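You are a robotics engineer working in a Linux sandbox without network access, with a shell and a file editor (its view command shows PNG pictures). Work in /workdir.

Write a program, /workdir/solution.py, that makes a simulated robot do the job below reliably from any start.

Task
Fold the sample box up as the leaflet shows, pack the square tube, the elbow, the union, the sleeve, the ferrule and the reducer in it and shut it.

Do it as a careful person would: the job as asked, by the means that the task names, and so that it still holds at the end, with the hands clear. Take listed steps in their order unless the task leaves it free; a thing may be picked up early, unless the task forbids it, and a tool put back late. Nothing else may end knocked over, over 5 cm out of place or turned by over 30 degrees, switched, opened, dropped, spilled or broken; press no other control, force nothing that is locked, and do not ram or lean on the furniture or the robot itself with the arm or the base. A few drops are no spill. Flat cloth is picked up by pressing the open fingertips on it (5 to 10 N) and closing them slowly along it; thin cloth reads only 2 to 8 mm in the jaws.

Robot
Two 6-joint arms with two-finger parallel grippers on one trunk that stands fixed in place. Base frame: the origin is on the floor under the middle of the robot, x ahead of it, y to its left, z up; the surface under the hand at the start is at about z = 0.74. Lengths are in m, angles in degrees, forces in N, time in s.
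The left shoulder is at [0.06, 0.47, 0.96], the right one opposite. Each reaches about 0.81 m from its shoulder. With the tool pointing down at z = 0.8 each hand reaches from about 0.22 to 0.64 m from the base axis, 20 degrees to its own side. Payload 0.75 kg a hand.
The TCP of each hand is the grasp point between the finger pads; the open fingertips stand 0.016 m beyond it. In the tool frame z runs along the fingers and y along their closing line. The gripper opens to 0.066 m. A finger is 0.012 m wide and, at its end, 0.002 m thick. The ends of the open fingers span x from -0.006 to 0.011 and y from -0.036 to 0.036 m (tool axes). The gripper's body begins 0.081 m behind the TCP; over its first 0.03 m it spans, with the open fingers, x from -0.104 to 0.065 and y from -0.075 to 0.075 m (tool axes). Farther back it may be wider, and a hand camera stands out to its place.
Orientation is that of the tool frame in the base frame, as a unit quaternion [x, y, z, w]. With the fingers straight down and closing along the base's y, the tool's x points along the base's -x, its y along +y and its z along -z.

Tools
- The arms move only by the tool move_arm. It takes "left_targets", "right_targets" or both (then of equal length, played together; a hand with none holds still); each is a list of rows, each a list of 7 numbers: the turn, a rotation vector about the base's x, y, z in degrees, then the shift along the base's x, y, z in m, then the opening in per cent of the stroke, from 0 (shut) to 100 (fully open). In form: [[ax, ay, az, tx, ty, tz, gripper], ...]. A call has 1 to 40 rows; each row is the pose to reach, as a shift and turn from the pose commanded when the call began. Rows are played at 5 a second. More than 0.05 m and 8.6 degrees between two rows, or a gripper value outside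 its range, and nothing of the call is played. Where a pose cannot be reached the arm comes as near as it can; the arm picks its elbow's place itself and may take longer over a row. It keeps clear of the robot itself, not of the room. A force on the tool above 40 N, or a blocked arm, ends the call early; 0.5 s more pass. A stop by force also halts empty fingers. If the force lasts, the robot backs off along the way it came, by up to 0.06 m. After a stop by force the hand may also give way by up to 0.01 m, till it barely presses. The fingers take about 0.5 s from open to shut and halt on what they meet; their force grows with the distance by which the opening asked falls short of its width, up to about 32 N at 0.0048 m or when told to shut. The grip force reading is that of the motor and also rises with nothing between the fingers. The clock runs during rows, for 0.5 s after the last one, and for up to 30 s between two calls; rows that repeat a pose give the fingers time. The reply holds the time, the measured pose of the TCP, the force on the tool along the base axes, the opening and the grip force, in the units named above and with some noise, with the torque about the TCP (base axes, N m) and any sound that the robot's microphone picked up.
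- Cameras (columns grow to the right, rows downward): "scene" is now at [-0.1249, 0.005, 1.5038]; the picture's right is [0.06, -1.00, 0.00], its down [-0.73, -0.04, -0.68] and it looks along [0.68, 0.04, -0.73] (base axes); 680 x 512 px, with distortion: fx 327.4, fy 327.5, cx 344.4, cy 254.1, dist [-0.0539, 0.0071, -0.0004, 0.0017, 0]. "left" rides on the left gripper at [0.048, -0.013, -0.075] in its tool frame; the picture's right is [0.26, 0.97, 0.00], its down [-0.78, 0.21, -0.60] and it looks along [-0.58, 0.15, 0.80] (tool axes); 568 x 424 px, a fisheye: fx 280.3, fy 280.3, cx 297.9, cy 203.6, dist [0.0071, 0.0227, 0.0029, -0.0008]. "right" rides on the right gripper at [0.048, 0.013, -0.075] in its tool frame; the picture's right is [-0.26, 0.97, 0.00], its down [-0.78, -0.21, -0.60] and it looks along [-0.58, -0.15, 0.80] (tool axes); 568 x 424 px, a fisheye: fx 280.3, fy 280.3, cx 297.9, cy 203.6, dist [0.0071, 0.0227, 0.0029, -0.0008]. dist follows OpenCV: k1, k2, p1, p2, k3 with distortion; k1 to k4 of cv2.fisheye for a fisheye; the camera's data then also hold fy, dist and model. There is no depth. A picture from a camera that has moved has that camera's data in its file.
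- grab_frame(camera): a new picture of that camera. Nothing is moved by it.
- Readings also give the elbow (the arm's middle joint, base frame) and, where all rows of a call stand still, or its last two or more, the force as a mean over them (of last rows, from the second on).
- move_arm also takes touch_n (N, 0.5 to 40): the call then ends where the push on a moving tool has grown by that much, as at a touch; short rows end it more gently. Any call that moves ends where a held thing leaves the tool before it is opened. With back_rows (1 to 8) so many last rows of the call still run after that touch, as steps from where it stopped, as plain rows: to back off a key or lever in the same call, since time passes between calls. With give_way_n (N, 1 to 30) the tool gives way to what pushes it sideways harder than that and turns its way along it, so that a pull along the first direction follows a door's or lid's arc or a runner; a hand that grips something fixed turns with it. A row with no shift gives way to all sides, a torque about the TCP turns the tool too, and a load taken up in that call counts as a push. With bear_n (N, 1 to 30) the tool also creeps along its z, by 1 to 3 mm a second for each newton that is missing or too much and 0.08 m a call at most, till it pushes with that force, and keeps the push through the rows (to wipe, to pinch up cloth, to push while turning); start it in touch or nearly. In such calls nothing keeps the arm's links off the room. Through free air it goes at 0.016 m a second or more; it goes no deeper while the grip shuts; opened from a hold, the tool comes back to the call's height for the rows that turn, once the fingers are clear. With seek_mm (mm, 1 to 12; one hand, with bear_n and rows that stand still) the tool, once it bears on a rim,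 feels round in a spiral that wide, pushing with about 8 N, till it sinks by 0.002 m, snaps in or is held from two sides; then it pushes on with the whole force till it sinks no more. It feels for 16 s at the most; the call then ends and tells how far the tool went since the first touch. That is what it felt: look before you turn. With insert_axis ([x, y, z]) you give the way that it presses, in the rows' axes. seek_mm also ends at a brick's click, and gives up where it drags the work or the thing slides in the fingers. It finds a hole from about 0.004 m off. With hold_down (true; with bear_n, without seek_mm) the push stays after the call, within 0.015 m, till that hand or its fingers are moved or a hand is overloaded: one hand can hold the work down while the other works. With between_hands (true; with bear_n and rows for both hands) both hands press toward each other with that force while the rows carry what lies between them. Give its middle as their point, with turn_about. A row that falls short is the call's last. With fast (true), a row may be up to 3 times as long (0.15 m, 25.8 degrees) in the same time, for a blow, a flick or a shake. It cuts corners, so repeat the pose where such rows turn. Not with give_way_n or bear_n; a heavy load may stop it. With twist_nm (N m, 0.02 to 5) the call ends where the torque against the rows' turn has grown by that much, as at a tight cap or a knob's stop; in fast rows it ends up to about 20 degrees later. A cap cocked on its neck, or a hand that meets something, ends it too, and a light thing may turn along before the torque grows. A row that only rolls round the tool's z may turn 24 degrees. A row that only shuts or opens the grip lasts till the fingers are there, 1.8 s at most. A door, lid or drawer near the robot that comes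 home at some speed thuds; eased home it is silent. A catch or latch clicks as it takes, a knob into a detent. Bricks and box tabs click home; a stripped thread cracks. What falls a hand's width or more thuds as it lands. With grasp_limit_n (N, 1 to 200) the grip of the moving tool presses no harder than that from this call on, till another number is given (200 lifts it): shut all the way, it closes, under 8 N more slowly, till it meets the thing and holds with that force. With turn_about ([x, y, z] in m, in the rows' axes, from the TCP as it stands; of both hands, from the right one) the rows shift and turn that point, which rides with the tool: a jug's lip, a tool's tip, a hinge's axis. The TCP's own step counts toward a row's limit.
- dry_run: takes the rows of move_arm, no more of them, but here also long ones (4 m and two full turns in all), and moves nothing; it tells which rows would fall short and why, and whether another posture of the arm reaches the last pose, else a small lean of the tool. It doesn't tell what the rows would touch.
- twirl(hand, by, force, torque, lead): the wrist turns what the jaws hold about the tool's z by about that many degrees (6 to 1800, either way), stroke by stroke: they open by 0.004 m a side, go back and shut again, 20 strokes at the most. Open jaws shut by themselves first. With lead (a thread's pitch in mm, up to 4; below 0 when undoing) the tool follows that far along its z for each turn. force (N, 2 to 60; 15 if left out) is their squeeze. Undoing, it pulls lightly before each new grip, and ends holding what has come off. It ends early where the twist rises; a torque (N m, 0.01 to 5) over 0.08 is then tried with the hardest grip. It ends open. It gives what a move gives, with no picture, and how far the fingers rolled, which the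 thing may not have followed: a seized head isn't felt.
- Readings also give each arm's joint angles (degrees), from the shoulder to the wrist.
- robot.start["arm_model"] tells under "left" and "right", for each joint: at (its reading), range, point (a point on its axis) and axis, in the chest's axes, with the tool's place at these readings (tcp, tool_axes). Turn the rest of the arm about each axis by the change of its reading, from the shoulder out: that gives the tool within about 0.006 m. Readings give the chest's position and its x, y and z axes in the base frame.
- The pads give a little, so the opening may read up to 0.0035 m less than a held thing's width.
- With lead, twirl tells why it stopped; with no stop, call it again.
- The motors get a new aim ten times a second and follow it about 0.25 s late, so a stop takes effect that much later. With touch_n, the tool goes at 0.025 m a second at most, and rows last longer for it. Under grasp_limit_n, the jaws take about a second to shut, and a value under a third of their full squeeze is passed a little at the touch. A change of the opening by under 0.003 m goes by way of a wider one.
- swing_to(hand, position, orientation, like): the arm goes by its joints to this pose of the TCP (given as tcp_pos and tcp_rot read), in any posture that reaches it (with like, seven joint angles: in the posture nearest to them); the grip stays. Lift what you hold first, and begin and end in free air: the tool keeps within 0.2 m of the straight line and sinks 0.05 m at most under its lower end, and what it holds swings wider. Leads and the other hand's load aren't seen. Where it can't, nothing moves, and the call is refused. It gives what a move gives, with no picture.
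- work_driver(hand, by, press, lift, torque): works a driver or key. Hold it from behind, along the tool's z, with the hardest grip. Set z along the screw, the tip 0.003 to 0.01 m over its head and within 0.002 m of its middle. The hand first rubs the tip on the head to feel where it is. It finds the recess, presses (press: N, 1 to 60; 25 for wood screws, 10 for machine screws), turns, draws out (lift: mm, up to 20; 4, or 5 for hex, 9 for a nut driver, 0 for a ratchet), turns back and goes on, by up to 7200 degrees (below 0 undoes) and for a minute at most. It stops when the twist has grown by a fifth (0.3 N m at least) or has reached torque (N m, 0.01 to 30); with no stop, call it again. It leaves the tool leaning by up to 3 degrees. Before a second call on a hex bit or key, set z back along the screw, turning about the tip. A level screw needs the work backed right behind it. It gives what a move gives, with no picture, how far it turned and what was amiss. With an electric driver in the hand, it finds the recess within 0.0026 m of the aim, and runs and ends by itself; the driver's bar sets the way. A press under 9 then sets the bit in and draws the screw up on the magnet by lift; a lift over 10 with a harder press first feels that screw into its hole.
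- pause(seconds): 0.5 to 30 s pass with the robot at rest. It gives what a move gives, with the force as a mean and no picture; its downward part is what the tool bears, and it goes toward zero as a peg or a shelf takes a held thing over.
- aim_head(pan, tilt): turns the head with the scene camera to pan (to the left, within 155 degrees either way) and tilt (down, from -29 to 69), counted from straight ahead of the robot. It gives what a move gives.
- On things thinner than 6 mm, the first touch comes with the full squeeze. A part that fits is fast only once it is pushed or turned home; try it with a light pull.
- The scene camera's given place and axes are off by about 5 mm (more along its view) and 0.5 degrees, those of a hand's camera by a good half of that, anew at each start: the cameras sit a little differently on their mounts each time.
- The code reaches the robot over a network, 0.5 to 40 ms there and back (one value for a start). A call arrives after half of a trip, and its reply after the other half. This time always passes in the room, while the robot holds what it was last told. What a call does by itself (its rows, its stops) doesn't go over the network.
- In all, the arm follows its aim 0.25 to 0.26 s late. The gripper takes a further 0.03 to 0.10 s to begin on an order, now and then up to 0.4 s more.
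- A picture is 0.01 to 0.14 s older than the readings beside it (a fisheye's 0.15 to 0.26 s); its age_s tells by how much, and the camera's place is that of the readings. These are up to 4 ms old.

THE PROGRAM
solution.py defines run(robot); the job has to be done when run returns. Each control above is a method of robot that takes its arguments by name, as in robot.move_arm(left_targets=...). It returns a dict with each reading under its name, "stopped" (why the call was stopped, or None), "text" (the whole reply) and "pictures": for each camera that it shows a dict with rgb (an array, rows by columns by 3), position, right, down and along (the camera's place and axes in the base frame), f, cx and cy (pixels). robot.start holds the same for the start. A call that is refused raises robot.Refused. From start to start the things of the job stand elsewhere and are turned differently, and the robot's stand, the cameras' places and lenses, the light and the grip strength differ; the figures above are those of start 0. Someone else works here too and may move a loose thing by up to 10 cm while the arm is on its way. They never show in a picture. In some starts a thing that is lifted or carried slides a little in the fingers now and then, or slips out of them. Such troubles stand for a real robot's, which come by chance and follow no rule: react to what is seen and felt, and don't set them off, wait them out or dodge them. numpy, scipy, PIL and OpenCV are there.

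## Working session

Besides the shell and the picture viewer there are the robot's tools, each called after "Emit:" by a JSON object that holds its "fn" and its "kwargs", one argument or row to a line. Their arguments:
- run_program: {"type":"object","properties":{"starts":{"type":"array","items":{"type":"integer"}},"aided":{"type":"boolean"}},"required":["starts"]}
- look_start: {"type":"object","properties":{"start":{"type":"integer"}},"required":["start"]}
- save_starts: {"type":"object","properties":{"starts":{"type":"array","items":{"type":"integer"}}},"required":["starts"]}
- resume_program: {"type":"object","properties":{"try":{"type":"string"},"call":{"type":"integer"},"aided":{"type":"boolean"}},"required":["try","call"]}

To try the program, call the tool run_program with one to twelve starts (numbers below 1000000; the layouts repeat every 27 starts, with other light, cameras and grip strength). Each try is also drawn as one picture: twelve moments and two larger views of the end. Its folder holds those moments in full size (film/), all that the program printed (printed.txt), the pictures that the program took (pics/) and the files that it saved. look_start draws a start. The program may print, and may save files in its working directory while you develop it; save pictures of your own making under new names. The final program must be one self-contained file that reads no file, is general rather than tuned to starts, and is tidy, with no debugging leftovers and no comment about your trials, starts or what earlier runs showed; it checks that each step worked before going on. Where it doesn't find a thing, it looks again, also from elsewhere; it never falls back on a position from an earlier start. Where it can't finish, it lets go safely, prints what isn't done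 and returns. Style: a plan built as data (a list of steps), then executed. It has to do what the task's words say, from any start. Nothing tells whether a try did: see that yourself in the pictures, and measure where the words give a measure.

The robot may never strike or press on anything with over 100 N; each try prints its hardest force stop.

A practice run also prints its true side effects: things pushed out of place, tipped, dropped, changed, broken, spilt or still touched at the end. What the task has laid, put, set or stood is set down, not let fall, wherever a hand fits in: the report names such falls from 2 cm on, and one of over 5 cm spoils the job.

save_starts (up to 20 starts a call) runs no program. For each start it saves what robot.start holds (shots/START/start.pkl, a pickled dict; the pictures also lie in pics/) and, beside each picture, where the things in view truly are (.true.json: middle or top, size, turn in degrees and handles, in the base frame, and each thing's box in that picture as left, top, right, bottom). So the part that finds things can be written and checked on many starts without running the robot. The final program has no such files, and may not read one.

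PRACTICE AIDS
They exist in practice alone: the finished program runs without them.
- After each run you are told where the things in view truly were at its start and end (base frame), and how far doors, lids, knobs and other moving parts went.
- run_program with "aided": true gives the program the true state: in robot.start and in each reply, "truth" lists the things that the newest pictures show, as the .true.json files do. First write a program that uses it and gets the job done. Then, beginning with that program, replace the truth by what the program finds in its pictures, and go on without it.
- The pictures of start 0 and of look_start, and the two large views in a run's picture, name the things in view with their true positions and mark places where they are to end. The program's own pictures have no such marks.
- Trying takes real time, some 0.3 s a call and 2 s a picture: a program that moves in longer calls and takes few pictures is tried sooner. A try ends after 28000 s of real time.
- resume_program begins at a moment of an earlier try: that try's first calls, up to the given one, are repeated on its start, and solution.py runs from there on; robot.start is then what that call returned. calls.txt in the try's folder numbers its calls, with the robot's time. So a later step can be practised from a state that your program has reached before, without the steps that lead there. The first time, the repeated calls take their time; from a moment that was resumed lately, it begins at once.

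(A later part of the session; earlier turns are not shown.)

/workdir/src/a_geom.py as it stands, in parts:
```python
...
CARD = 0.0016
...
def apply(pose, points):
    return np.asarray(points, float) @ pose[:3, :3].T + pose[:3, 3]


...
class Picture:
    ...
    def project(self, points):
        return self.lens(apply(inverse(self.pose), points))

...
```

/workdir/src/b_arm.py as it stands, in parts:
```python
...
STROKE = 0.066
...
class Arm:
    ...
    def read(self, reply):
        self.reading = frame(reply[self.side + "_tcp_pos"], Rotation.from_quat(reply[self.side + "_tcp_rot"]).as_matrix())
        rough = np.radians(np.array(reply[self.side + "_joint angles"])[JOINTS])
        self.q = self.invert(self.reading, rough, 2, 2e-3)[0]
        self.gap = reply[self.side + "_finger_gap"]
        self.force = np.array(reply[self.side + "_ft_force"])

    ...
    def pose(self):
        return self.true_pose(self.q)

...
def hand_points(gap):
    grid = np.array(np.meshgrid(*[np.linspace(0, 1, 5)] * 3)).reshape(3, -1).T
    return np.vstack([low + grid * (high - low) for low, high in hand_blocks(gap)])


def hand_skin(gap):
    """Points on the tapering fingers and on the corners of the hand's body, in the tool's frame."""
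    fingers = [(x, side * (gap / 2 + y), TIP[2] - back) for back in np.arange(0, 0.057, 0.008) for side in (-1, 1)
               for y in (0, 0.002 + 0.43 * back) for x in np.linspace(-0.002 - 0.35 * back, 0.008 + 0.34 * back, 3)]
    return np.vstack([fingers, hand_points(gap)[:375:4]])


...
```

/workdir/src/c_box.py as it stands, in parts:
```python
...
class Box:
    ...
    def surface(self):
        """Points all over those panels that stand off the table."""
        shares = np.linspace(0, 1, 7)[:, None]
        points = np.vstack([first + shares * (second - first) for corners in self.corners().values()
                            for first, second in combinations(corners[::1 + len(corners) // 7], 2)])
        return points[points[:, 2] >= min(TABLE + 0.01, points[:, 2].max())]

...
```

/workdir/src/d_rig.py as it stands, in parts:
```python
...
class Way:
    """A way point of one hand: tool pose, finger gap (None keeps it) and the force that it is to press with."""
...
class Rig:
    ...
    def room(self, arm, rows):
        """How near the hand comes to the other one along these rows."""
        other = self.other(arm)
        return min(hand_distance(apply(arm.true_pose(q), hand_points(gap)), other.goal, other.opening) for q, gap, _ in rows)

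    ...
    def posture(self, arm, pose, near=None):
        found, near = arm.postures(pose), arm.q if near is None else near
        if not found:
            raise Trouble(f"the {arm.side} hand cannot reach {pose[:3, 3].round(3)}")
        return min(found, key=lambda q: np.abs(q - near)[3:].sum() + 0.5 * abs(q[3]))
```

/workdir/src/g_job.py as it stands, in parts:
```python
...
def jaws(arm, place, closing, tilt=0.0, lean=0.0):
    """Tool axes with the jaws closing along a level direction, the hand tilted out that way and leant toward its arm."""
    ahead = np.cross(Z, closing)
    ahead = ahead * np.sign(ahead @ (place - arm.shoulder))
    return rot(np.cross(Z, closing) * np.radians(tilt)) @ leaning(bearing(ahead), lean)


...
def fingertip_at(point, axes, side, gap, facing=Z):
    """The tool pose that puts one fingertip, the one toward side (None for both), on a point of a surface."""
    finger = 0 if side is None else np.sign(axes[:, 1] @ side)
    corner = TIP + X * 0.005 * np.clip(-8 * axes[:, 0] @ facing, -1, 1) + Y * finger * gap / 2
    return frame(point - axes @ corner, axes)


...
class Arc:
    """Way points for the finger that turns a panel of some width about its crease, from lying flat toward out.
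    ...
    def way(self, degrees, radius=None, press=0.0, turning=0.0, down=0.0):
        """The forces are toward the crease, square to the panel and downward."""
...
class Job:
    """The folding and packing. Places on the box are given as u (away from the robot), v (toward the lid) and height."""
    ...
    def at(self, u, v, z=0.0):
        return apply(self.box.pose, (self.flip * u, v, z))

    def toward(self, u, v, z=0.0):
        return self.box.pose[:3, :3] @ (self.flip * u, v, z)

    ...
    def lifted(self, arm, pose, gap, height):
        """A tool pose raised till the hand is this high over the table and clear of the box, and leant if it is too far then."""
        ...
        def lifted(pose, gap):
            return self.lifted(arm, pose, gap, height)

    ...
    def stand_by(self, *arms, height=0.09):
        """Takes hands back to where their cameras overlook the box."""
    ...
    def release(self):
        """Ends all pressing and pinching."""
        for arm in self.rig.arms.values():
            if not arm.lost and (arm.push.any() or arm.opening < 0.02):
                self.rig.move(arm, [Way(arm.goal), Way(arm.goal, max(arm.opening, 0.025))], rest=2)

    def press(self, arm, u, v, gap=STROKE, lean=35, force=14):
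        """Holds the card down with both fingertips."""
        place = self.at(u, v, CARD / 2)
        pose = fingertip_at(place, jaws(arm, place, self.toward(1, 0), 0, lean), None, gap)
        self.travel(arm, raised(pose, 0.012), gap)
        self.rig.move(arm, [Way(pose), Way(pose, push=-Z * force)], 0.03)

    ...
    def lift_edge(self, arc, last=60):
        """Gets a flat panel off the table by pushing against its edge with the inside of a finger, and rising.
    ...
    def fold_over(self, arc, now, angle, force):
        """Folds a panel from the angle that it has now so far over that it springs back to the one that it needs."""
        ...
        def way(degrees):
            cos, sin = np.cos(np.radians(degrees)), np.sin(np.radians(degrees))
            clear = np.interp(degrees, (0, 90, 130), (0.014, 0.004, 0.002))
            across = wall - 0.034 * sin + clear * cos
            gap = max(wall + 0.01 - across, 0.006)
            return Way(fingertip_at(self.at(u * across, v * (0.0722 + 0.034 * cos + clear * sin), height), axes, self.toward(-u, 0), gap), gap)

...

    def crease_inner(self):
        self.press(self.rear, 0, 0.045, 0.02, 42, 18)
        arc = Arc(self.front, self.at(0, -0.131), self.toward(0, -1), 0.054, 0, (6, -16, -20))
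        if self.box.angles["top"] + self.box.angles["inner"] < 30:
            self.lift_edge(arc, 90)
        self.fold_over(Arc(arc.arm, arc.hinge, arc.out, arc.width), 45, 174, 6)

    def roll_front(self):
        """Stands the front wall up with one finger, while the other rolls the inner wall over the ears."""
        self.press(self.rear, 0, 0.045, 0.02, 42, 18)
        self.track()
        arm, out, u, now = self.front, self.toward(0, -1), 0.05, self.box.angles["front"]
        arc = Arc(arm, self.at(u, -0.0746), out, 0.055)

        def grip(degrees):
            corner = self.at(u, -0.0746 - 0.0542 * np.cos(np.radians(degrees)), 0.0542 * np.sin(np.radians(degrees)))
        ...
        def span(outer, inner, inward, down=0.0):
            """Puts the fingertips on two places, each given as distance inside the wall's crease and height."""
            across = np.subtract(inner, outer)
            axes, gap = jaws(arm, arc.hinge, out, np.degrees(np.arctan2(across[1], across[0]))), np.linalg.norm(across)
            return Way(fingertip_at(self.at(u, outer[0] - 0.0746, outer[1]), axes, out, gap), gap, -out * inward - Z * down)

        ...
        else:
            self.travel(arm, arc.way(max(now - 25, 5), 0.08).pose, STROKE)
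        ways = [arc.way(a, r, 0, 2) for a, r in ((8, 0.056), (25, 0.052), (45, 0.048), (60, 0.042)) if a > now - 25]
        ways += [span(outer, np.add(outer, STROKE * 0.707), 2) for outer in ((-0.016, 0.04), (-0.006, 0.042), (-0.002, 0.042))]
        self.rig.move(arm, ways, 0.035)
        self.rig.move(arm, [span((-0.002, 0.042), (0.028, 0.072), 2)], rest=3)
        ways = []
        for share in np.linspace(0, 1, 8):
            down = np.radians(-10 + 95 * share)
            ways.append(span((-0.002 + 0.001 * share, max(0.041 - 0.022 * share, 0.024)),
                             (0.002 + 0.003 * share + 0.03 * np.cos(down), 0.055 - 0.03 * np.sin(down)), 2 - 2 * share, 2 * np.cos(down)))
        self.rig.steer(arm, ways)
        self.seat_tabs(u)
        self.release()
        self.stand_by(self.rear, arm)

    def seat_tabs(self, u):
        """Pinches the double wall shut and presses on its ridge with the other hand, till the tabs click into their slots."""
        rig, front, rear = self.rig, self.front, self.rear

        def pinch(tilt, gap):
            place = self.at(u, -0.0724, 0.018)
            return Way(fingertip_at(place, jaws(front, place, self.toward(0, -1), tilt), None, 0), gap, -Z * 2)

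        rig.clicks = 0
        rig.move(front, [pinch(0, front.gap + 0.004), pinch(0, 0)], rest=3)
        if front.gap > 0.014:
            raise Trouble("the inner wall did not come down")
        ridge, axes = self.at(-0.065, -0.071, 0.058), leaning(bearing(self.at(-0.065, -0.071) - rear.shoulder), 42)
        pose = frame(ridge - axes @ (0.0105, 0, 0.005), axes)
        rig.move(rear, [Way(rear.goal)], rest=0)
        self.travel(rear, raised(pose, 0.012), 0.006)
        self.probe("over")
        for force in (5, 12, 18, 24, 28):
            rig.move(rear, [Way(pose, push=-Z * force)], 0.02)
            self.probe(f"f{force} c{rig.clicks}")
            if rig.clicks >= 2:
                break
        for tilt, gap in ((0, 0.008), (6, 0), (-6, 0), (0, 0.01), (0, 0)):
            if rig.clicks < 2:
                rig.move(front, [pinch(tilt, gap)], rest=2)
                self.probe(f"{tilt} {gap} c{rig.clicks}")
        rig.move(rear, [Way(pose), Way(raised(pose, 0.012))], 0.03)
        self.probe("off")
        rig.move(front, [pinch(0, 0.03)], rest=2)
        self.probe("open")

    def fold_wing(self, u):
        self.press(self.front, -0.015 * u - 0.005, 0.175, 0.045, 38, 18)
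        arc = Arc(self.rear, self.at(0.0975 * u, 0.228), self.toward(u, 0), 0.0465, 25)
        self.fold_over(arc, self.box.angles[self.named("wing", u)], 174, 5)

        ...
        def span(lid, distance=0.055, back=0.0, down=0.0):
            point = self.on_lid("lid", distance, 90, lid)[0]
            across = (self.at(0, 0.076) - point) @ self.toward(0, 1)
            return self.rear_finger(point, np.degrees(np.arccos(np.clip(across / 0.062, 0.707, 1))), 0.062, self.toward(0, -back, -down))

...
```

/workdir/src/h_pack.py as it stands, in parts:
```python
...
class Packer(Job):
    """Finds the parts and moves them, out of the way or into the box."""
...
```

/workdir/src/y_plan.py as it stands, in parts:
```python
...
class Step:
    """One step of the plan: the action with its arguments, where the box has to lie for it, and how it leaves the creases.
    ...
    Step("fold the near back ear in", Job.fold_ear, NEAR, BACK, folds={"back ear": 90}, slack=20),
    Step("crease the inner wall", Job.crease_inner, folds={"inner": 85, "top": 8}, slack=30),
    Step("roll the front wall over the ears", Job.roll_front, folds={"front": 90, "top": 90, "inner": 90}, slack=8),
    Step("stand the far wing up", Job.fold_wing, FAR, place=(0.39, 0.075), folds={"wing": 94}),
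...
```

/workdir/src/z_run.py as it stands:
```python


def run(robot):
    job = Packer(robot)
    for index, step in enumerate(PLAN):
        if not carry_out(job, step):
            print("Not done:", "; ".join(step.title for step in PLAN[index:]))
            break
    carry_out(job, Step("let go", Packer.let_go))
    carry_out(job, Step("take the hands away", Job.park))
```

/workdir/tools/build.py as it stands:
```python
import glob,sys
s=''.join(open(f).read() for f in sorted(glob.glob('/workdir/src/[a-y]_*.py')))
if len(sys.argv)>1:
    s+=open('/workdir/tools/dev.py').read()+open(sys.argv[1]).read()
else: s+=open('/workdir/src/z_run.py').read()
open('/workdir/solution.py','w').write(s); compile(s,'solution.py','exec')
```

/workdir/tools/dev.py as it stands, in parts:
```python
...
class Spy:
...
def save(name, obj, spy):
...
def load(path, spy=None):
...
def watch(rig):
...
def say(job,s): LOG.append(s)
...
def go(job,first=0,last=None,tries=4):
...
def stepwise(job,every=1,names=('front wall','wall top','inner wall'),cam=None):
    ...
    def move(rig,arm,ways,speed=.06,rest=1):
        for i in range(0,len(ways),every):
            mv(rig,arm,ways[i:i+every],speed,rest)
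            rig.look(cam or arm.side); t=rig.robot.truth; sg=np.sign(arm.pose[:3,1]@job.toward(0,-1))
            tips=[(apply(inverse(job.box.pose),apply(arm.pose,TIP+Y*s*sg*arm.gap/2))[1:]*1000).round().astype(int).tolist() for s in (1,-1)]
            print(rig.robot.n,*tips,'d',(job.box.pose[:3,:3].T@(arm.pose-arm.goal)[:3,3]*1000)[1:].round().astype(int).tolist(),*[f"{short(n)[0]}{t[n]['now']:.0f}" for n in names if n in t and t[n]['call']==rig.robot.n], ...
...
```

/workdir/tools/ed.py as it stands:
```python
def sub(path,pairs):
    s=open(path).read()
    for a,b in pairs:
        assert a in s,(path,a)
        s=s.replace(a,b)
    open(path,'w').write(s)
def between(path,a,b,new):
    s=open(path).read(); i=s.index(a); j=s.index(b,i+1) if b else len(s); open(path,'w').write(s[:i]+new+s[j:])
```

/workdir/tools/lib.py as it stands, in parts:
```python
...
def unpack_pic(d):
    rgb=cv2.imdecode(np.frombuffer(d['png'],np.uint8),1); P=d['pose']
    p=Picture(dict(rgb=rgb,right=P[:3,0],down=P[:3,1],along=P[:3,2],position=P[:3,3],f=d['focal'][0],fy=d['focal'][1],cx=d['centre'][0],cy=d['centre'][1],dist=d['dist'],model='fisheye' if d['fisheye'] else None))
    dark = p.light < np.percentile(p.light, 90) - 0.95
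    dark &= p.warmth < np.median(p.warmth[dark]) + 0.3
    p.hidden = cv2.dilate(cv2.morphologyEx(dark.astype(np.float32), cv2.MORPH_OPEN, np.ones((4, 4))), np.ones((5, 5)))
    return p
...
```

Emit:
{"fn": "run_program", "kwargs": {
  "starts": [0,2,7],
  "aided": true
}}

```text
start 0: the program ran to its end; ended at 491 s after 258 calls; force stops 0; side effects: sample box front is still touched; sample box inner is still touched; picture: runs/062_start0/film.png
truly, at the start (base frame, m): sample box middle [0.427, -0.007, 0.741], turned 45.0 degrees; square tube middle [0.364, 0.471, 0.75], turned 99.0 degrees; sample box inside top [0.426, -0.006, 0.742], turned 45.0 degrees; elbow middle [0.533, 0.265, 0.752], turned -130.0 degrees; union middle [0.372, 0.302, 0.755], turned 70.0 degrees; sleeve middle [0.295, -0.196, 0.75], turned 131.0 degrees; ferrule middle [0.484, -0.36, 0.751], turned -45.0 degrees; reducer middle [0.404, -0.33, 0.755], turned 157.0 degrees; sample box right back ear middle [0.446, 0.155, 0.741], turned to 0.0 degrees (shut 90.0, open 0.0); sample box right lid wing middle [0.367, 0.221, 0.741], turned to 0.0 degrees (shut 90.0, open 0.0); sample box back wall middle [0.355, 0.065, 0.741], turned to -0.0 degrees (shut 90.0, open 0.0); sample box lid middle [0.286, 0.134, 0.741], turned to -0.0 degrees (shut 90.0, open 0.0); sample box right side middle [0.518, 0.083, 0.741], turned to -0.0 degrees (shut 90.0, open 0.0); sample box left side middle [0.336, -0.098, 0.741], turned to 0.0 degrees (shut 90.0, open 0.0); sample box lid flap middle [0.219, 0.201, 0.741], turned to 0.0 degrees (shut 90.0, open 0.0); sample box left front ear middle [0.408, -0.169, 0.741], turned to -0.0 degrees (shut 90.0, open 0.0)
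truly, at the end (base frame, m): sample box middle [0.397, -0.01, 0.742], turned 1.0 degrees; square tube middle [0.364, 0.471, 0.75], turned 99.0 degrees; sample box inside top [0.397, -0.009, 0.743], turned 1.0 degrees; union middle [0.39, 0.372, 0.755], turned 180.0 degrees; sleeve middle [0.309, -0.449, 0.75], turned 85.0 degrees; ferrule middle [0.484, -0.36, 0.751], turned -45.0 degrees; reducer middle [0.369, -0.348, 0.755], turned 172.0 degrees; sample box inner wall middle [0.398, -0.081, 0.771], turned to 125.8 degrees (shut 90.0, open 0.0); sample box wall top middle [0.398, -0.083, 0.797], turned to 53.6 degrees (shut 90.0, open 0.0); sample box front wall middle [0.398, -0.085, 0.768], turned to 90.5 degrees (shut 90.0, open 0.0); sample box right side middle [0.499, -0.009, 0.769], turned to 88.1 degrees (shut 90.0, open 0.0); sample box right back ear middle [0.469, 0.062, 0.77], turned to 92.4 degrees (shut 90.0, open 0.0); sample box left side middle [0.295, -0.012, 0.769], turned to 88.1 degrees (shut 90.0, open 0.0); sample box back wall middle [0.396, 0.092, 0.743], turned to -1.1 degrees (shut 90.0, open 0.0); sample box left back ear middle [0.323, 0.06, 0.771], turned to 90.2 degrees (shut 90.0, open 0.0); sample box lid middle [0.394, 0.189, 0.742], turned to -0.1 degrees (shut 90.0, open 0.0)
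truly, parts that move: sample box right back ear turns from 90 (shut) to 0 (open) degrees: 0 at the start, -22.9 to 172 on the way, 92.4 at the end; sample box right lid wing turns from 90 (shut) to 0 (open) degrees: 0 at the start, 0 to 0.4 on the way, 0.3 at the end; sample box back wall turns from 90 (shut) to 0 (open) degrees: -0 at the start, -1.1 to 1 on the way, -1.1 at the end; sample box lid turns from 90 (shut) to 0 (open) degrees: -0 at the start, -0.1 to 0.2 on the way, -0.1 at the end; sample box right side turns from 90 (shut) to 0 (open) degrees: -0 at the start, -0 to 154.7 on the way, 88.1 at the end; sample box left side turns from 90 (shut) to 0 (open) degrees: 0 at the start, 0 to 157.3 on the way, 88.1 at the end; sample box lid flap turns from 90 (shut) to 0 (open) degrees: 0 at the start, 0 to 0.1 on the way, 0.1 at the end; sample box left front ear turns from 90 (shut) to 0 (open) degrees: -0 at the start, -50.4 to 172 on the way, 90 at the end
0 27 
1 29 <29 squ 0.76 e6 elb 1.01 e12 uni 1.11 e7 sle 1.06 e4 fer 1.09 e4 red 1.55 e6>
2 65 (31 red 1.49 d2 e4) gap 40.9 gap 40.9 (38 red 1.57 d1 e4) (40 uni 1.61 d2 e5) gap 31.8 gap 31.8 (47 uni 1.41 d3 e5) (49 elb 1.57 d5 e9) gap 23.8 gap 23.8 (56 elb 1.46 d2 e7) (58 sle 1.21 d1 e5) gap 31.9 gap 31.9 (65 sle 1.28 d2 e2)
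3 119 [71 0.87] [77 0.85] [83 0.86] [89 0.87] [95 0.87] 48 49+ [119 0.92 Rside 84 Rfe -27 Rbe -27]
4 162 [125 0.89 Rfe -22/-20] [131 0.90] 52 52 52+ [162 0.92 Lside 83 Lfe -30/-30 Lbe -31/-31]
5 179 [168 0.89] [179 0.91 Rfe 90]
6 189 [189 0.89 Lfe 89/90]
7 199 [199 0.88 Rbe 94]
8 209 [209 0.87 Lbe 91/90]
9 233 53 54+ [233 0.88 top -0/9 inner 90/84]
DONE t 442.0
  [251 move_arm] stopped in row 2 (right hand): the held thing left the tool
  [253 swing_to] stopped (right hand): the held thing left the tool
   new 257 {'left hand out of reach, approached as far as the arm can': 'row 19 (row 19: the arm would meet the other arm; short by 0.004 m and 0.0 degrees)'}
  [257 move_arm] left hand out of reach, approached as far as the arm can: row 19 (row 19: the arm would meet the other arm; short by 0.004 m and 0.0 degrees)
10 257 [238 0.86 Rside 81/81 Rfe 89/90 Rbe 94/92 Lside 84/84]
roll the front wall over the ears: a pose was out of reach
   new 258 {'right hand out of reach, approached as far as the arm can': 'row 1 (row 1: the arm would meet the other arm; short by 0.022 m and 2.0 degrees)'}
  [258 move_arm] right hand out of reach, approached as far as the arm can: row 1 (row 1: the arm would meet the other arm; short by 0.022 m and 2.0 degrees)
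10 258 
roll the front wall over the ears: a pose was out of reach
NOT DONE roll the front wall over the ears

start 2: the program ran to its end; ended at 584 s after 384 calls; force stops 0; side effects: none; picture: runs/062_start2/film.png
truly, at the start (base frame, m): sample box middle [0.426, 0.021, 0.741], turned 173.0 degrees; square tube middle [0.651, 0.369, 0.75], turned -138.0 degrees; sample box inside top [0.426, 0.02, 0.742], turned 173.0 degrees; elbow middle [0.546, 0.326, 0.752], turned -113.0 degrees; union middle [0.682, 0.211, 0.755], turned 12.0 degrees; sleeve middle [0.641, -0.43, 0.75], turned -112.0 degrees; ferrule middle [0.501, -0.42, 0.751], turned 22.0 degrees; reducer middle [0.627, -0.342, 0.755], turned -126.0 degrees; sample box lid flap middle [0.391, -0.27, 0.741], turned to 0.0 degrees (shut 90.0, open 0.0); sample box lid middle [0.402, -0.177, 0.741], turned to -0.0 degrees (shut 90.0, open 0.0); sample box left lid wing middle [0.519, -0.195, 0.741], turned to 0.0 degrees (shut 90.0, open 0.0); sample box back wall middle [0.414, -0.079, 0.741], turned to -0.0 degrees (shut 90.0, open 0.0); sample box right lid wing middle [0.284, -0.166, 0.741], turned to 0.0 degrees (shut 90.0, open 0.0); sample box left back ear middle [0.541, -0.094, 0.741], turned to 0.0 degrees (shut 90.0, open 0.0); sample box right side middle [0.299, 0.037, 0.741], turned to -0.0 degrees (shut 90.0, open 0.0); sample box right front ear middle [0.311, 0.138, 0.741], turned to -0.0 degrees (shut 90.0, open 0.0)
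truly, at the end (base frame, m): sample box middle [0.405, 0.008, 0.741], turned -179.0 degrees; square tube middle [0.651, 0.369, 0.75], turned -138.0 degrees; sample box inside top [0.405, 0.006, 0.742], turned -179.0 degrees; elbow middle [0.548, 0.349, 0.752], turned -48.0 degrees; union middle [0.682, 0.211, 0.755], turned 12.0 degrees; sleeve middle [0.641, -0.43, 0.75], turned -112.0 degrees; ferrule middle [0.501, -0.42, 0.751], turned 22.0 degrees; reducer middle [0.581, -0.515, 0.755], turned -141.0 degrees; sample box wall top middle [0.403, 0.117, 0.785], turned to 28.4 degrees (shut 90.0, open 0.0); sample box inner wall middle [0.404, 0.092, 0.796], turned to 81.7 degrees (shut 90.0, open 0.0); sample box right front ear middle [0.33, 0.08, 0.77], turned to 88.0 degrees (shut 90.0, open 0.0); sample box front wall middle [0.404, 0.1, 0.762], turned to 50.5 degrees (shut 90.0, open 0.0); sample box lid middle [0.408, -0.192, 0.741], turned to -0.1 degrees (shut 90.0, open 0.0); sample box right lid wing middle [0.289, -0.197, 0.741], turned to 0.3 degrees (shut 90.0, open 0.0); sample box right back ear middle [0.331, -0.066, 0.77], turned to 89.7 degrees (shut 90.0, open 0.0); sample box back wall middle [0.406, -0.094, 0.741], turned to 0.1 degrees (shut 90.0, open 0.0)
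truly, parts that move: sample box lid flap turns from 90 (shut) to 0 (open) degrees: 0 at the start, 0 to 0.6 on the way, 0.4 at the end; sample box lid turns from 90 (shut) to 0 (open) degrees: -0 at the start, -0.3 to 0.3 on the way, -0.1 at the end; sample box left lid wing turns from 90 (shut) to 0 (open) degrees: 0 at the start, 0 to 0.4 on the way, 0.3 at the end; sample box back wall turns from 90 (shut) to 0 (open) degrees: -0 at the start, -0.7 to 0.7 on the way, 0.1 at the end; sample box right lid wing turns from 90 (shut) to 0 (open) degrees: 0 at the start, 0 to 0.3 on the way, 0.3 at the end; sample box left back ear turns from 90 (shut) to 0 (open) degrees: 0 at the start, -15 to 172 on the way, 89.4 at the end; sample box right side turns from 90 (shut) to 0 (open) degrees: -0 at the start, -0 to 161.9 on the way, 84.6 at the end; sample box right front ear turns from 90 (shut) to 0 (open) degrees: -0 at the start, -64.9 to 172 on the way, 88 at the end
 -177.0 t0 Lside 88 inner 125 Rfe 90 top 54 Rside 88 front 90 l d[-3, 0, -2] F[6, -7, -1] g5 r d[-3, 1, -2] F[-3, -2, -7] g6
298 ~open 401 18 -177.0 t0 Lside 88 inner 115 Rfe 90 top 40 Rside 88 front 89 l d[-2, 1, -1] F[6, -8, -6] g31 r d[-2, 2, 0] F[0, 0, -7] g6
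10 304 [228 0.85 Rside 84/84 Lside 80/79 Lfe 92/90 Lbe 91/90] [304 0.89 front 51/50 top 30/28 inner 78/82]
roll the front wall over the ears: the fold is not as it should be
330 ~over 403 9 -179.0 t0 Lside 88 inner 125 Rfe 90 top 54 Rside 88 front 90 Lfe 90 l d[0, -3, 4] F[-8, 6, 7] g5 r d[-3, -3, -4] F[-3, -9, 3] g5
334 ~f5 c0 404 9 -179.0 t0 Lside 88 inner 125 Rfe 90 top 55 Rside 88 front 90 l d[0, -3, 4] F[-7, 7, 7] g5 r d[-3, -1, 2] F[-5, -5, 13] g5
338 ~f12 c0 404 9 -179.0 t0 Lside 88 inner 125 Rfe 90 top 55 Rside 88 front 90 l d[0, -3, 4] F[-6, 5, 6] g5 r d[-4, -2, 2] F[3, 7, 15] g5
342 ~f18 c0 403 8 -179.0 t0 Lside 88 inner 125 Rfe 90 top 55 Rside 88 front 90 l d[-1, -3, 4] F[-6, 4, 7] g5 r d[-4, -3, 2] F[5, 8, 20] g5
346 ~f24 c0 403 7 -178.0 t0 Lside 88 inner 125 Rfe 90 top 55 Rside 88 front 90 l d[-2, -4, 3] F[-6, 3, 7] g5 r d[-5, -5, 2] F[10, 20, 26] g5
350 ~f28 c0 403 6 -178.0 t0 Lside 88 inner 125 Rfe 90 top 55 Rside 88 front 90 l d[-2, -5, 3] F[-7, 4, 6] g5 r d[-5, -5, 2] F[11, 26, 29] g5
354 ~0 0.008 c0 403 6 -178.0 t0 Lside 88 inner 124 Rfe 90 top 55 Rside 88 front 90 l d[-2, -4, 1] F[-3, 0, 4] g8 r d[-5, -5, 2] F[10, 22, 31] g5
358 ~6 0 c0 404 7 -177.0 t0 Lside 88 inner 125 Rfe 90 top 55 Rside 88 front 90 l d[-3, -4, -2] F[17, -21, -1] g6 r d[-5, -6, 2] F[10, 22, 30] g5
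362 ~-6 0 c0 404 7 -177.0 t0 Lside 88 inner 124 Rfe 90 top 56 Rside 88 front 90 l d[-3, -2, -2] F[-16, 16, 3] g6 r d[-6, -6, 1] F[8, 16, 30] g5
366 ~0 0.01 c0 404 7 -177.0 t0 Lside 88 inner 125 Rfe 90 top 55 Rside 88 front 90 l d[-3, -1, -2] F[18, -18, -6] g10 r d[-6, -6, 1] F[8, 17, 31] g5
370 ~0 0 c0 404 8 -176.0 t0 Lside 88 inner 125 Rfe 90 top 55 Rside 88 front 90 l d[-3, -1, -2] F[12, -15, -3] g5 r d[-6, -6, 1] F[7, 17, 31] g5
374 ~off 404 11 -178.0 t0 Lside 88 inner 125 Rfe 90 top 55 Rside 88 front 90 l d[-2, 0, -2] F[7, -7, 0] g5 r d[-2, 1, 0] F[0, 0, -7] g5
378 ~open 403 22 -177.0 t0 Lside 88 inner 111 Rfe 90 top 37 Rside 88 front 89 l d[-1, 0, 0] F[14, -13, 0] g30 r d[-1, 2, 4] F[2, 2, -6] g5
10 384 [308 0.87 front 52/50 top 24/28 inner 82/82] [313 0.81] [384 0.86 front 52/50 top 16/28 inner 89/82]
roll the front wall over the ears: the fold is not as it should be
NOT DONE roll the front wall over the ears

start 7: the program ran to its end; ended at 544 s after 358 calls; force stops 0; side effects: none; picture: runs/062_start7/film.png
truly, at the start (base frame, m): sample box middle [0.442, 0.01, 0.741], turned 180.0 degrees; square tube middle [0.298, 0.448, 0.75], turned -30.0 degrees; sample box inside top [0.442, 0.009, 0.742], turned 180.0 degrees; elbow middle [0.475, 0.386, 0.752], turned -103.0 degrees; union middle [0.596, 0.264, 0.755], turned 92.0 degrees; sleeve middle [0.518, -0.3, 0.752], turned 121.0 degrees; ferrule middle [0.389, -0.353, 0.751], turned -144.0 degrees; reducer middle [0.466, -0.507, 0.755], turned -48.0 degrees; sample box lid middle [0.441, -0.19, 0.741], turned to 0.0 degrees (shut 90.0, open 0.0); sample box right lid wing middle [0.323, -0.193, 0.741], turned to -0.0 degrees (shut 90.0, open 0.0); sample box back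 wall middle [0.442, -0.092, 0.741], turned to -0.0 degrees (shut 90.0, open 0.0); sample box right back ear middle [0.314, -0.091, 0.741], turned to -0.0 degrees (shut 90.0, open 0.0); sample box lid flap middle [0.441, -0.284, 0.741], turned to -0.0 degrees (shut 90.0, open 0.0); sample box right front ear middle [0.315, 0.112, 0.741], turned to -0.0 degrees (shut 90.0, open 0.0); sample box left lid wing middle [0.56, -0.194, 0.741], turned to 0.0 degrees (shut 90.0, open 0.0); sample box right side middle [0.314, 0.01, 0.741], turned to -0.0 degrees (shut 90.0, open 0.0)
truly, at the end (base frame, m): sample box middle [0.414, 0.014, 0.741], turned 179.0 degrees; square tube middle [0.298, 0.448, 0.75], turned -30.0 degrees; sample box inside top [0.414, 0.013, 0.742], turned 179.0 degrees; elbow middle [0.475, 0.386, 0.752], turned -103.0 degrees; union middle [0.58, 0.353, 0.755], turned -1.0 degrees; sleeve middle [0.528, -0.383, 0.75], turned 105.0 degrees; ferrule middle [0.386, -0.386, 0.751], turned -161.0 degrees; reducer middle [0.466, -0.507, 0.755], turned -48.0 degrees; sample box wall top middle [0.417, 0.123, 0.785], turned to 28.8 degrees (shut 90.0, open 0.0); sample box inner wall middle [0.416, 0.098, 0.796], turned to 81.8 degrees (shut 90.0, open 0.0); sample box right front ear middle [0.342, 0.089, 0.77], turned to 88.2 degrees (shut 90.0, open 0.0); sample box lid middle [0.409, -0.186, 0.741], turned to -0.0 degrees (shut 90.0, open 0.0); sample box front wall middle [0.416, 0.105, 0.762], turned to 51.1 degrees (shut 90.0, open 0.0); sample box right lid wing middle [0.29, -0.187, 0.741], turned to 0.4 degrees (shut 90.0, open 0.0); sample box right back ear middle [0.338, -0.057, 0.77], turned to 89.4 degrees (shut 90.0, open 0.0); sample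 box back wall middle [0.411, -0.088, 0.741], turned to 0.0 degrees (shut 90.0, open 0.0)
truly, parts that move: sample box lid turns from 90 (shut) to 0 (open) degrees: 0 at the start, -0.3 to 0.8 on the way, -0 at the end; sample box right lid wing turns from 90 (shut) to 0 (open) degrees: -0 at the start, -0 to 0.4 on the way, 0.4 at the end; sample box back wall turns from 90 (shut) to 0 (open) degrees: -0 at the start, -1 to 1 on the way, 0 at the end; sample box right back ear turns from 90 (shut) to 0 (open) degrees: -0 at the start, -34.1 to 172 on the way, 89.4 at the end; sample box lid flap turns from 90 (shut) to 0 (open) degrees: -0 at the start, -0.1 to 0.4 on the way, 0.3 at the end; sample box right front ear turns from 90 (shut) to 0 (open) degrees: -0 at the start, -64.9 to 172 on the way, 88.2 at the end; sample box left lid wing turns from 90 (shut) to 0 (open) degrees: 0 at the start, 0 to 0.2 on the way, 0.2 at the end; sample box right side turns from 90 (shut) to 0 (open) degrees: -0 at the start, -0 to 161.9 on the way, 85.1 at the end
8.0 t0 Rside 88 inner 125 Rfe 90 top 54 front 90 Lside 88 l d[-2, 1, -2] F[16, -15, 0] g5 r d[0, 2, 4] F[-2, -4, -6] g6
272 ~open 409 25 -178.0 t0 Rside 88 inner 116 Rfe 90 top 38 front 89 Lside 88 l d[-1, 1, 0] F[6, -6, -5] g30 r d[0, 3, 8] F[2, 3, -5] g6
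10 278 [204 0.79 Rside 86/85 Lside 80/80 Lfe 91/89 Lbe 96/96] [278 0.89 front 52/51 top 35/28 inner 75/83]
roll the front wall over the ears: the fold is not as it should be
304 ~over 411 16 179.0 t0 Rside 88 inner 125 Rfe 90 top 54 front 90 Lfe 90 Lside 88 l d[0, -3, 2] F[-8, 8, 7] g5 r d[-2, -2, -3] F[-1, -3, 4] g6
308 ~f5 c0 411 16 179.0 t1 Rside 88 inner 125 Rfe 90 top 55 front 90 Lside 88 l d[0, -3, 2] F[-7, 8, 6] g5 r d[-2, 1, 5] F[-7, -12, 14] g6
312 ~f12 c0 411 16 179.0 t0 Rside 88 inner 125 Rfe 90 top 55 front 90 Lside 88 l d[0, -3, 2] F[-7, 6, 6] g5 r d[-3, 0, 5] F[1, 3, 18] g7
316 ~f18 c0 410 15 180.0 t0 Rside 88 inner 125 Rfe 90 top 55 front 90 Lside 88 l d[-1, -4, 2] F[-8, 5, 7] g5 r d[-3, -1, 4] F[6, 13, 21] g7
320 ~f24 c0 410 15 180.0 t0 Rside 88 inner 125 Rfe 90 top 55 front 90 Lside 88 l d[-1, -4, 2] F[-6, 4, 7] g5 r d[-4, -2, 4] F[4, 10, 29] g6
324 ~f28 c0 410 14 -180.0 t0 Rside 88 inner 125 Rfe 90 top 55 front 90 Lside 88 l d[-2, -5, 2] F[-6, 4, 7] g5 r d[-5, -3, 4] F[7, 16, 32] g7
328 ~0 0.008 c0 410 13 -180.0 t0 Rside 88 inner 124 Rfe 90 top 56 front 90 Lside 88 l d[-2, -4, -2] F[-10, 7, 3] g8 r d[-5, -3, 4] F[6, 16, 32] g6
332 ~6 0 c0 411 14 -178.0 t0 Rside 88 inner 126 Rfe 90 top 54 front 90 Lside 88 l d[-4, -4, -5] F[18, -19, -3] g6 r d[-6, -4, 4] F[6, 14, 33] g6
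336 ~-6 0 c0 411 14 -178.0 t0 Rside 88 inner 124 Rfe 90 top 56 front 90 Lside 88 l d[-4, -2, -4] F[-18, 18, 3] g6 r d[-6, -4, 4] F[5, 14, 33] g6
340 ~0 0.01 c0 411 14 -178.0 t0 Rside 88 inner 125 Rfe 90 top 54 front 90 Lside 88 l d[-4, -1, -4] F[16, -17, -6] g9 r d[-6, -4, 4] F[5, 14, 33] g6
344 ~0 0 c0 412 15 -177.0 t0 Rside 88 inner 125 Rfe 90 top 54 front 90 Lside 88 l d[-4, -1, -4] F[15, -17, -1] g5 r d[-6, -4, 4] F[5, 13, 34] g6
348 ~off 411 18 -179.0 t0 Rside 88 inner 125 Rfe 90 top 54 front 90 Lside 88 l d[-3, 0, -4] F[17, -16, 0] g5 r d[0, 1, 2] F[-1, -2, -7] g6
352 ~open 411 25 -179.0 t0 Rside 88 inner 116 Rfe 90 top 38 front 89 Lside 88 l d[-2, 1, -2] F[16, -15, -5] g30 r d[0, 2, 6] F[1, 2, -6] g6
10 358 [282 0.90 front 52/51 top 41/28 inner 68/83] [287 0.82] [358 0.90 front 52/51 top 37/29 inner 72/82]
roll the front wall over the ears: the fold is not as it should be
NOT DONE roll the front wall over the ears
```

```bash
cd /workdir && cat > /tmp/t2.py <<'E'
exec(open('/workdir/tools/lib.py').read())
V=pickle.load(open('/workdir/runs/061_start7/view183.pkl','rb'))
p=unpack_pic(V['pics'][1]); P=V['fit'][0]
xs,ys=np.meshgrid(np.arange(-0.12,0.12,0.00025),np.arange(-0.2,-0.05,0.00025))
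pix=p.project(apply(P,np.stack([xs,ys,0*xs],-1).reshape(-1,3))).reshape(*xs.shape,2).astype(np.float32)
im=Image.fromarray(cv2.remap(np.ascontiguousarray(p.rgb),pix[...,0],pix[...,1],cv2.INTER_CUBIC)); d=ImageDraw.Draw(im)
for x in range(-100,101,20): d.text(((x+120)*4-8,5),str(x),fill='red'); d.line([(x+120)*4,18,(x+120)*4,30],fill='red')
for y in range(-190,-50,10): d.text((0,(y+200)*4-5),str(y),fill='red')
im.save('/tmp/a.png')
E
python3 /tmp/t2.py; sed -n '250,258p' runs/062_start0/calls.txt | cut -c1-150
```

```text
250 477.5 s move_arm
251 478.6 s move_arm
252 479.9 s swing_to
253 481.1 s swing_to
254 482.0 s move_arm
255 484.4 s move_arm
256 485.3 s move_arm
257 489.8 s move_arm
258 490.6 s move_arm
```

View /tmp/a.png

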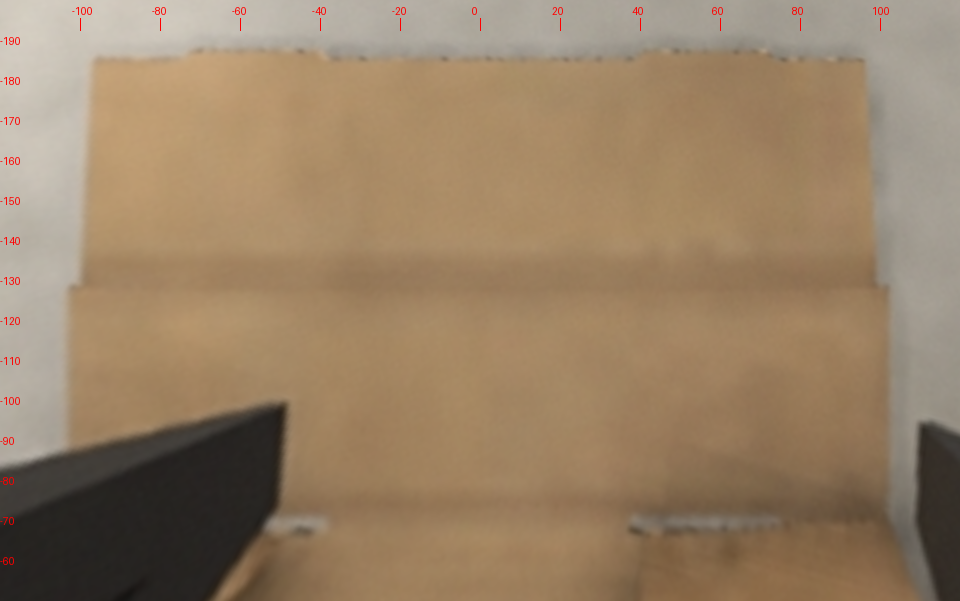

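View /workdir/runs/062_start0/film.png

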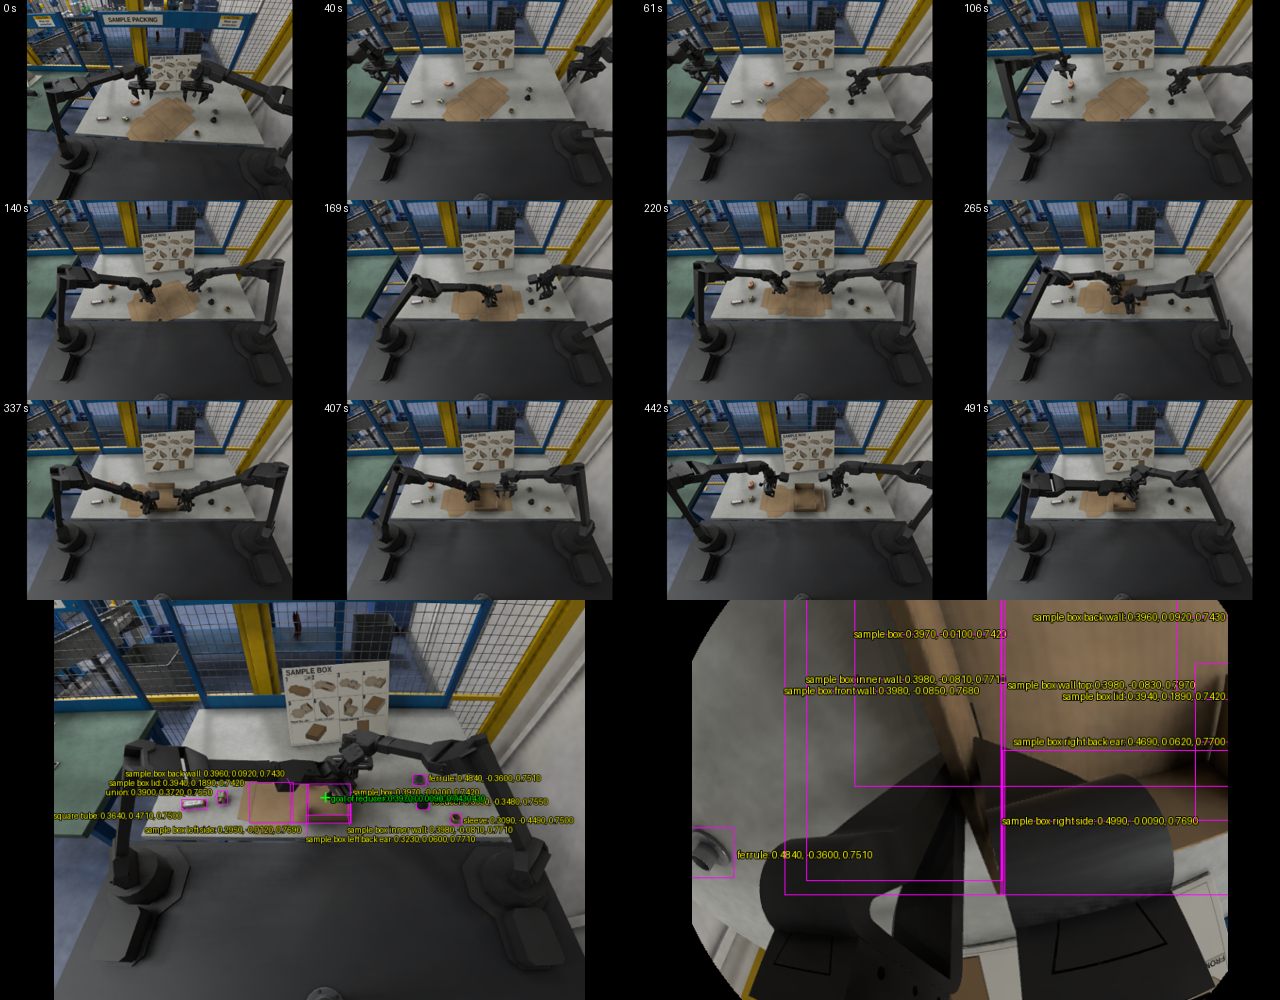

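```bash
cd /workdir && cat > /tmp/t1.py <<'E'
exec(open('/workdir/tools/lib.py').read()); exec(open('/workdir/tools/dev.py').read())
for run,f in (('061_start7','s8_183'),('062_start0','s8_209')):
    job=load(f'/workdir/runs/{run}/{f}.pkl'); rig=job.rig; F,R=job.front,job.rear; print(job.box.pose[:3,3]*1000)
    for pu,pv,lean in ((-0.015,-0.098,42),(-0.015,-0.09,45)):
        place=job.at(pu,pv,CARD/2); R.goal=fingertip_at(place,jaws(R,place,job.toward(1,0),0,lean),None,0.006); R.opening=0.006
        print(pu,pv,lean,np.degrees(rig.posture(R,R.goal)).round(),'wrist %.3f'%np.linalg.norm(R.goal[:3,3]-0.2*R.goal[:3,2]-R.shoulder), 'skin-box %.4f'%cdist(apply(R.goal,np.vstack([hand_skin(0.006),hand_points(0.006)[:500]])),job.box.surface()).min())
        arc=Arc(F,job.at(0.058,-0.131),job.toward(0,-1),0.056,0,(6,24,24))
        print('  ',[(a,round(rig.room(F,[(rig.posture(F,arc.way(a,r).pose),STROKE,0)]),3)) for a,r in ((0,.064),(0,.05),(10,.052),(20,.052),(30,.052),(45,.052),(60,.052),(75,.052))])
        print('  lifted',rig.room(F,[(rig.posture(F,job.lifted(F,arc.way(0,.064).pose,STROKE,.09)),STROKE,0)]))
E
python3 /tmp/t1.py
```

```text
[416.4  26.7 740.8]
-0.015 -0.098 42 [ 53.  65.  49.  45.  36. -68.] wrist 0.572 skin-box 0.0051
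   [(0, np.float64(0.021)), (0, np.float64(0.02)), (10, np.float64(0.021)), (20, np.float64(0.021)), (30, np.float64(0.021)), (45, np.float64(0.023)), (60, np.float64(0.022)), (75, np.float64(0.015))]
  lifted 0.02599978608734973
-0.015 -0.09 45 [ 52.  62.  56.  54.  33. -78.] wrist 0.560 skin-box 0.0092
   [(0, np.float64(0.023)), (0, np.float64(0.021)), (10, np.float64(0.021)), (20, np.float64(0.021)), (30, np.float64(0.021)), (45, np.float64(0.03)), (60, np.float64(0.027)), (75, np.float64(0.025))]
  lifted 0.028555983309703582
[403.7 -25.9 740.8]
-0.015 -0.098 42 [ 55.  63.  54.  41.  36. -65.] wrist 0.564 skin-box 0.0075
   [(0, np.float64(0.021)), (0, np.float64(0.02)), (10, np.float64(0.021)), (20, np.float64(0.021)), (30, np.float64(0.021)), (45, np.float64(0.023)), (60, np.float64(0.022)), (75, np.float64(0.015))]
  lifted 0.025999815868814023
-0.015 -0.09 45 [ 54.  61.  60.  51.  33. -76.] wrist 0.551 skin-box 0.0082
   [(0, np.float64(0.023)), (0, np.float64(0.021)), (10, np.float64(0.021)), (20, np.float64(0.021)), (30, np.float64(0.021)), (45, np.float64(0.03)), (60, np.float64(0.027)), (75, np.float64(0.025))]
  lifted 0.028556006345922234
```

```bash
cd /workdir && cat > /tmp/ed1.py <<'E'
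exec(open('/workdir/tools/ed.py').read())
between('src/g_job.py','    def crease_inner(self):','    def roll_front(self):','''    def lift_inner(self):
        """Bends the inner wall up while the front wall is pinned, so that the outer one of the two creases between them gives."""
        self.press(self.rear, -0.018, -0.092, 0.006, 45, 18)
        self.lift_edge(Arc(self.front, self.at(0.058, -0.131), self.toward(0, -1), 0.056, 0, (6, 24, 24)), 75)
        self.stand_by(self.front)
        self.stand_by(self.rear)

    def crease_inner(self):
        self.press(self.rear, 0, 0.045, 0.02, 42, 18)
        self.fold_over(Arc(self.front, self.at(0, -0.131), self.toward(0, -1), 0.054), max(self.box.angles["top"], 15), 170, 3)

''')
sub('src/g_job.py',[('''            down = np.radians(-10 + 95 * share)
            ways.append(span((-0.002 + 0.001 * share, max(0.041 - 0.022 * share, 0.024)),
                             (0.002 + 0.003 * share + 0.03 * np.cos(down), 0.055 - 0.03 * np.sin(down)), 2 - 2 * share, 2 * np.cos(down)))
''','''            down, radius = np.radians(-10 + 95 * share), 0.03 + 0.005 * share
            ways.append(span((-0.002 + 0.001 * share, max(0.041 - 0.028 * share, 0.02)),
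                             (0.002 + 0.003 * share + radius * np.cos(down), 0.055 - radius * np.sin(down)), 2 - 2 * share, 2 * np.cos(down)))
'''),('''        self.seat_tabs(u)
        self.release()
        self.stand_by(self.rear, arm)
''','''        self.seat_tabs(u)
        self.stand_by(arm, self.rear)
''')])
between('src/g_job.py','    def seat_tabs(self, u):','    def fold_wing(self, u):','''    def seat_tabs(self, u):
        """Squeezes the double wall and rocks the jaws, till the inner wall's tabs click into their slots.

        Rocking outward lifts tabs that drag on the floor, rocking inward draws them down.
        """
        rig, arm, out = self.rig, self.front, self.toward(0, -1)

        def pinch(tilt, width, gap):
            place = self.at(u, -0.0754 + width / 2, 0.014)
            return Way(fingertip_at(place, jaws(arm, place, out, tilt), None, 0), gap)

        width, rig.clicks = arm.gap, 0
        for _ in range(7):
            first, last = (-6, 10) if width > 0.009 else (4, -9)
            rig.move(arm, [pinch(first, width, width + 0.005)])
            rig.move(arm, [pinch(first, width, 0)], rest=2)
            rig.move(arm, [pinch(last, 0.006, 0)], 0.04)
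            width = arm.gap
            self.say(f"w{width * 1000:.1f}")
            rig.move(arm, [pinch(last, width, width + 0.005)])
            if rig.clicks >= 2:
                break
        rig.move(arm, [pinch(3, width, 0.04)])
        self.say(f"clicks {self.rig.clicks}")

''')
sub('src/y_plan.py',[('''    Step("crease the inner wall", Job.crease_inner, folds={"inner": 85, "top": 8}, slack=30),
''','''    Step("bend the inner wall up", Job.lift_inner, folds={"top": 35}, slack=20),
    Step("crease the inner wall", Job.crease_inner, folds={"top": 75}, slack=20),
''')])
E
python3 /tmp/ed1.py && cat > exp/e12.py <<'E'

def run(robot):
    spy=Spy(robot); job=Packer(spy); watch(job.rig)
    if not go(job,0,9,tries=2): return
    undo=stepwise(job,2)
    if not go(job,9,12,tries=2): return
    undo(); go(job,12,tries=2)
E
python3 tools/build.py exp/e12.py
```

```text
(no output)
```

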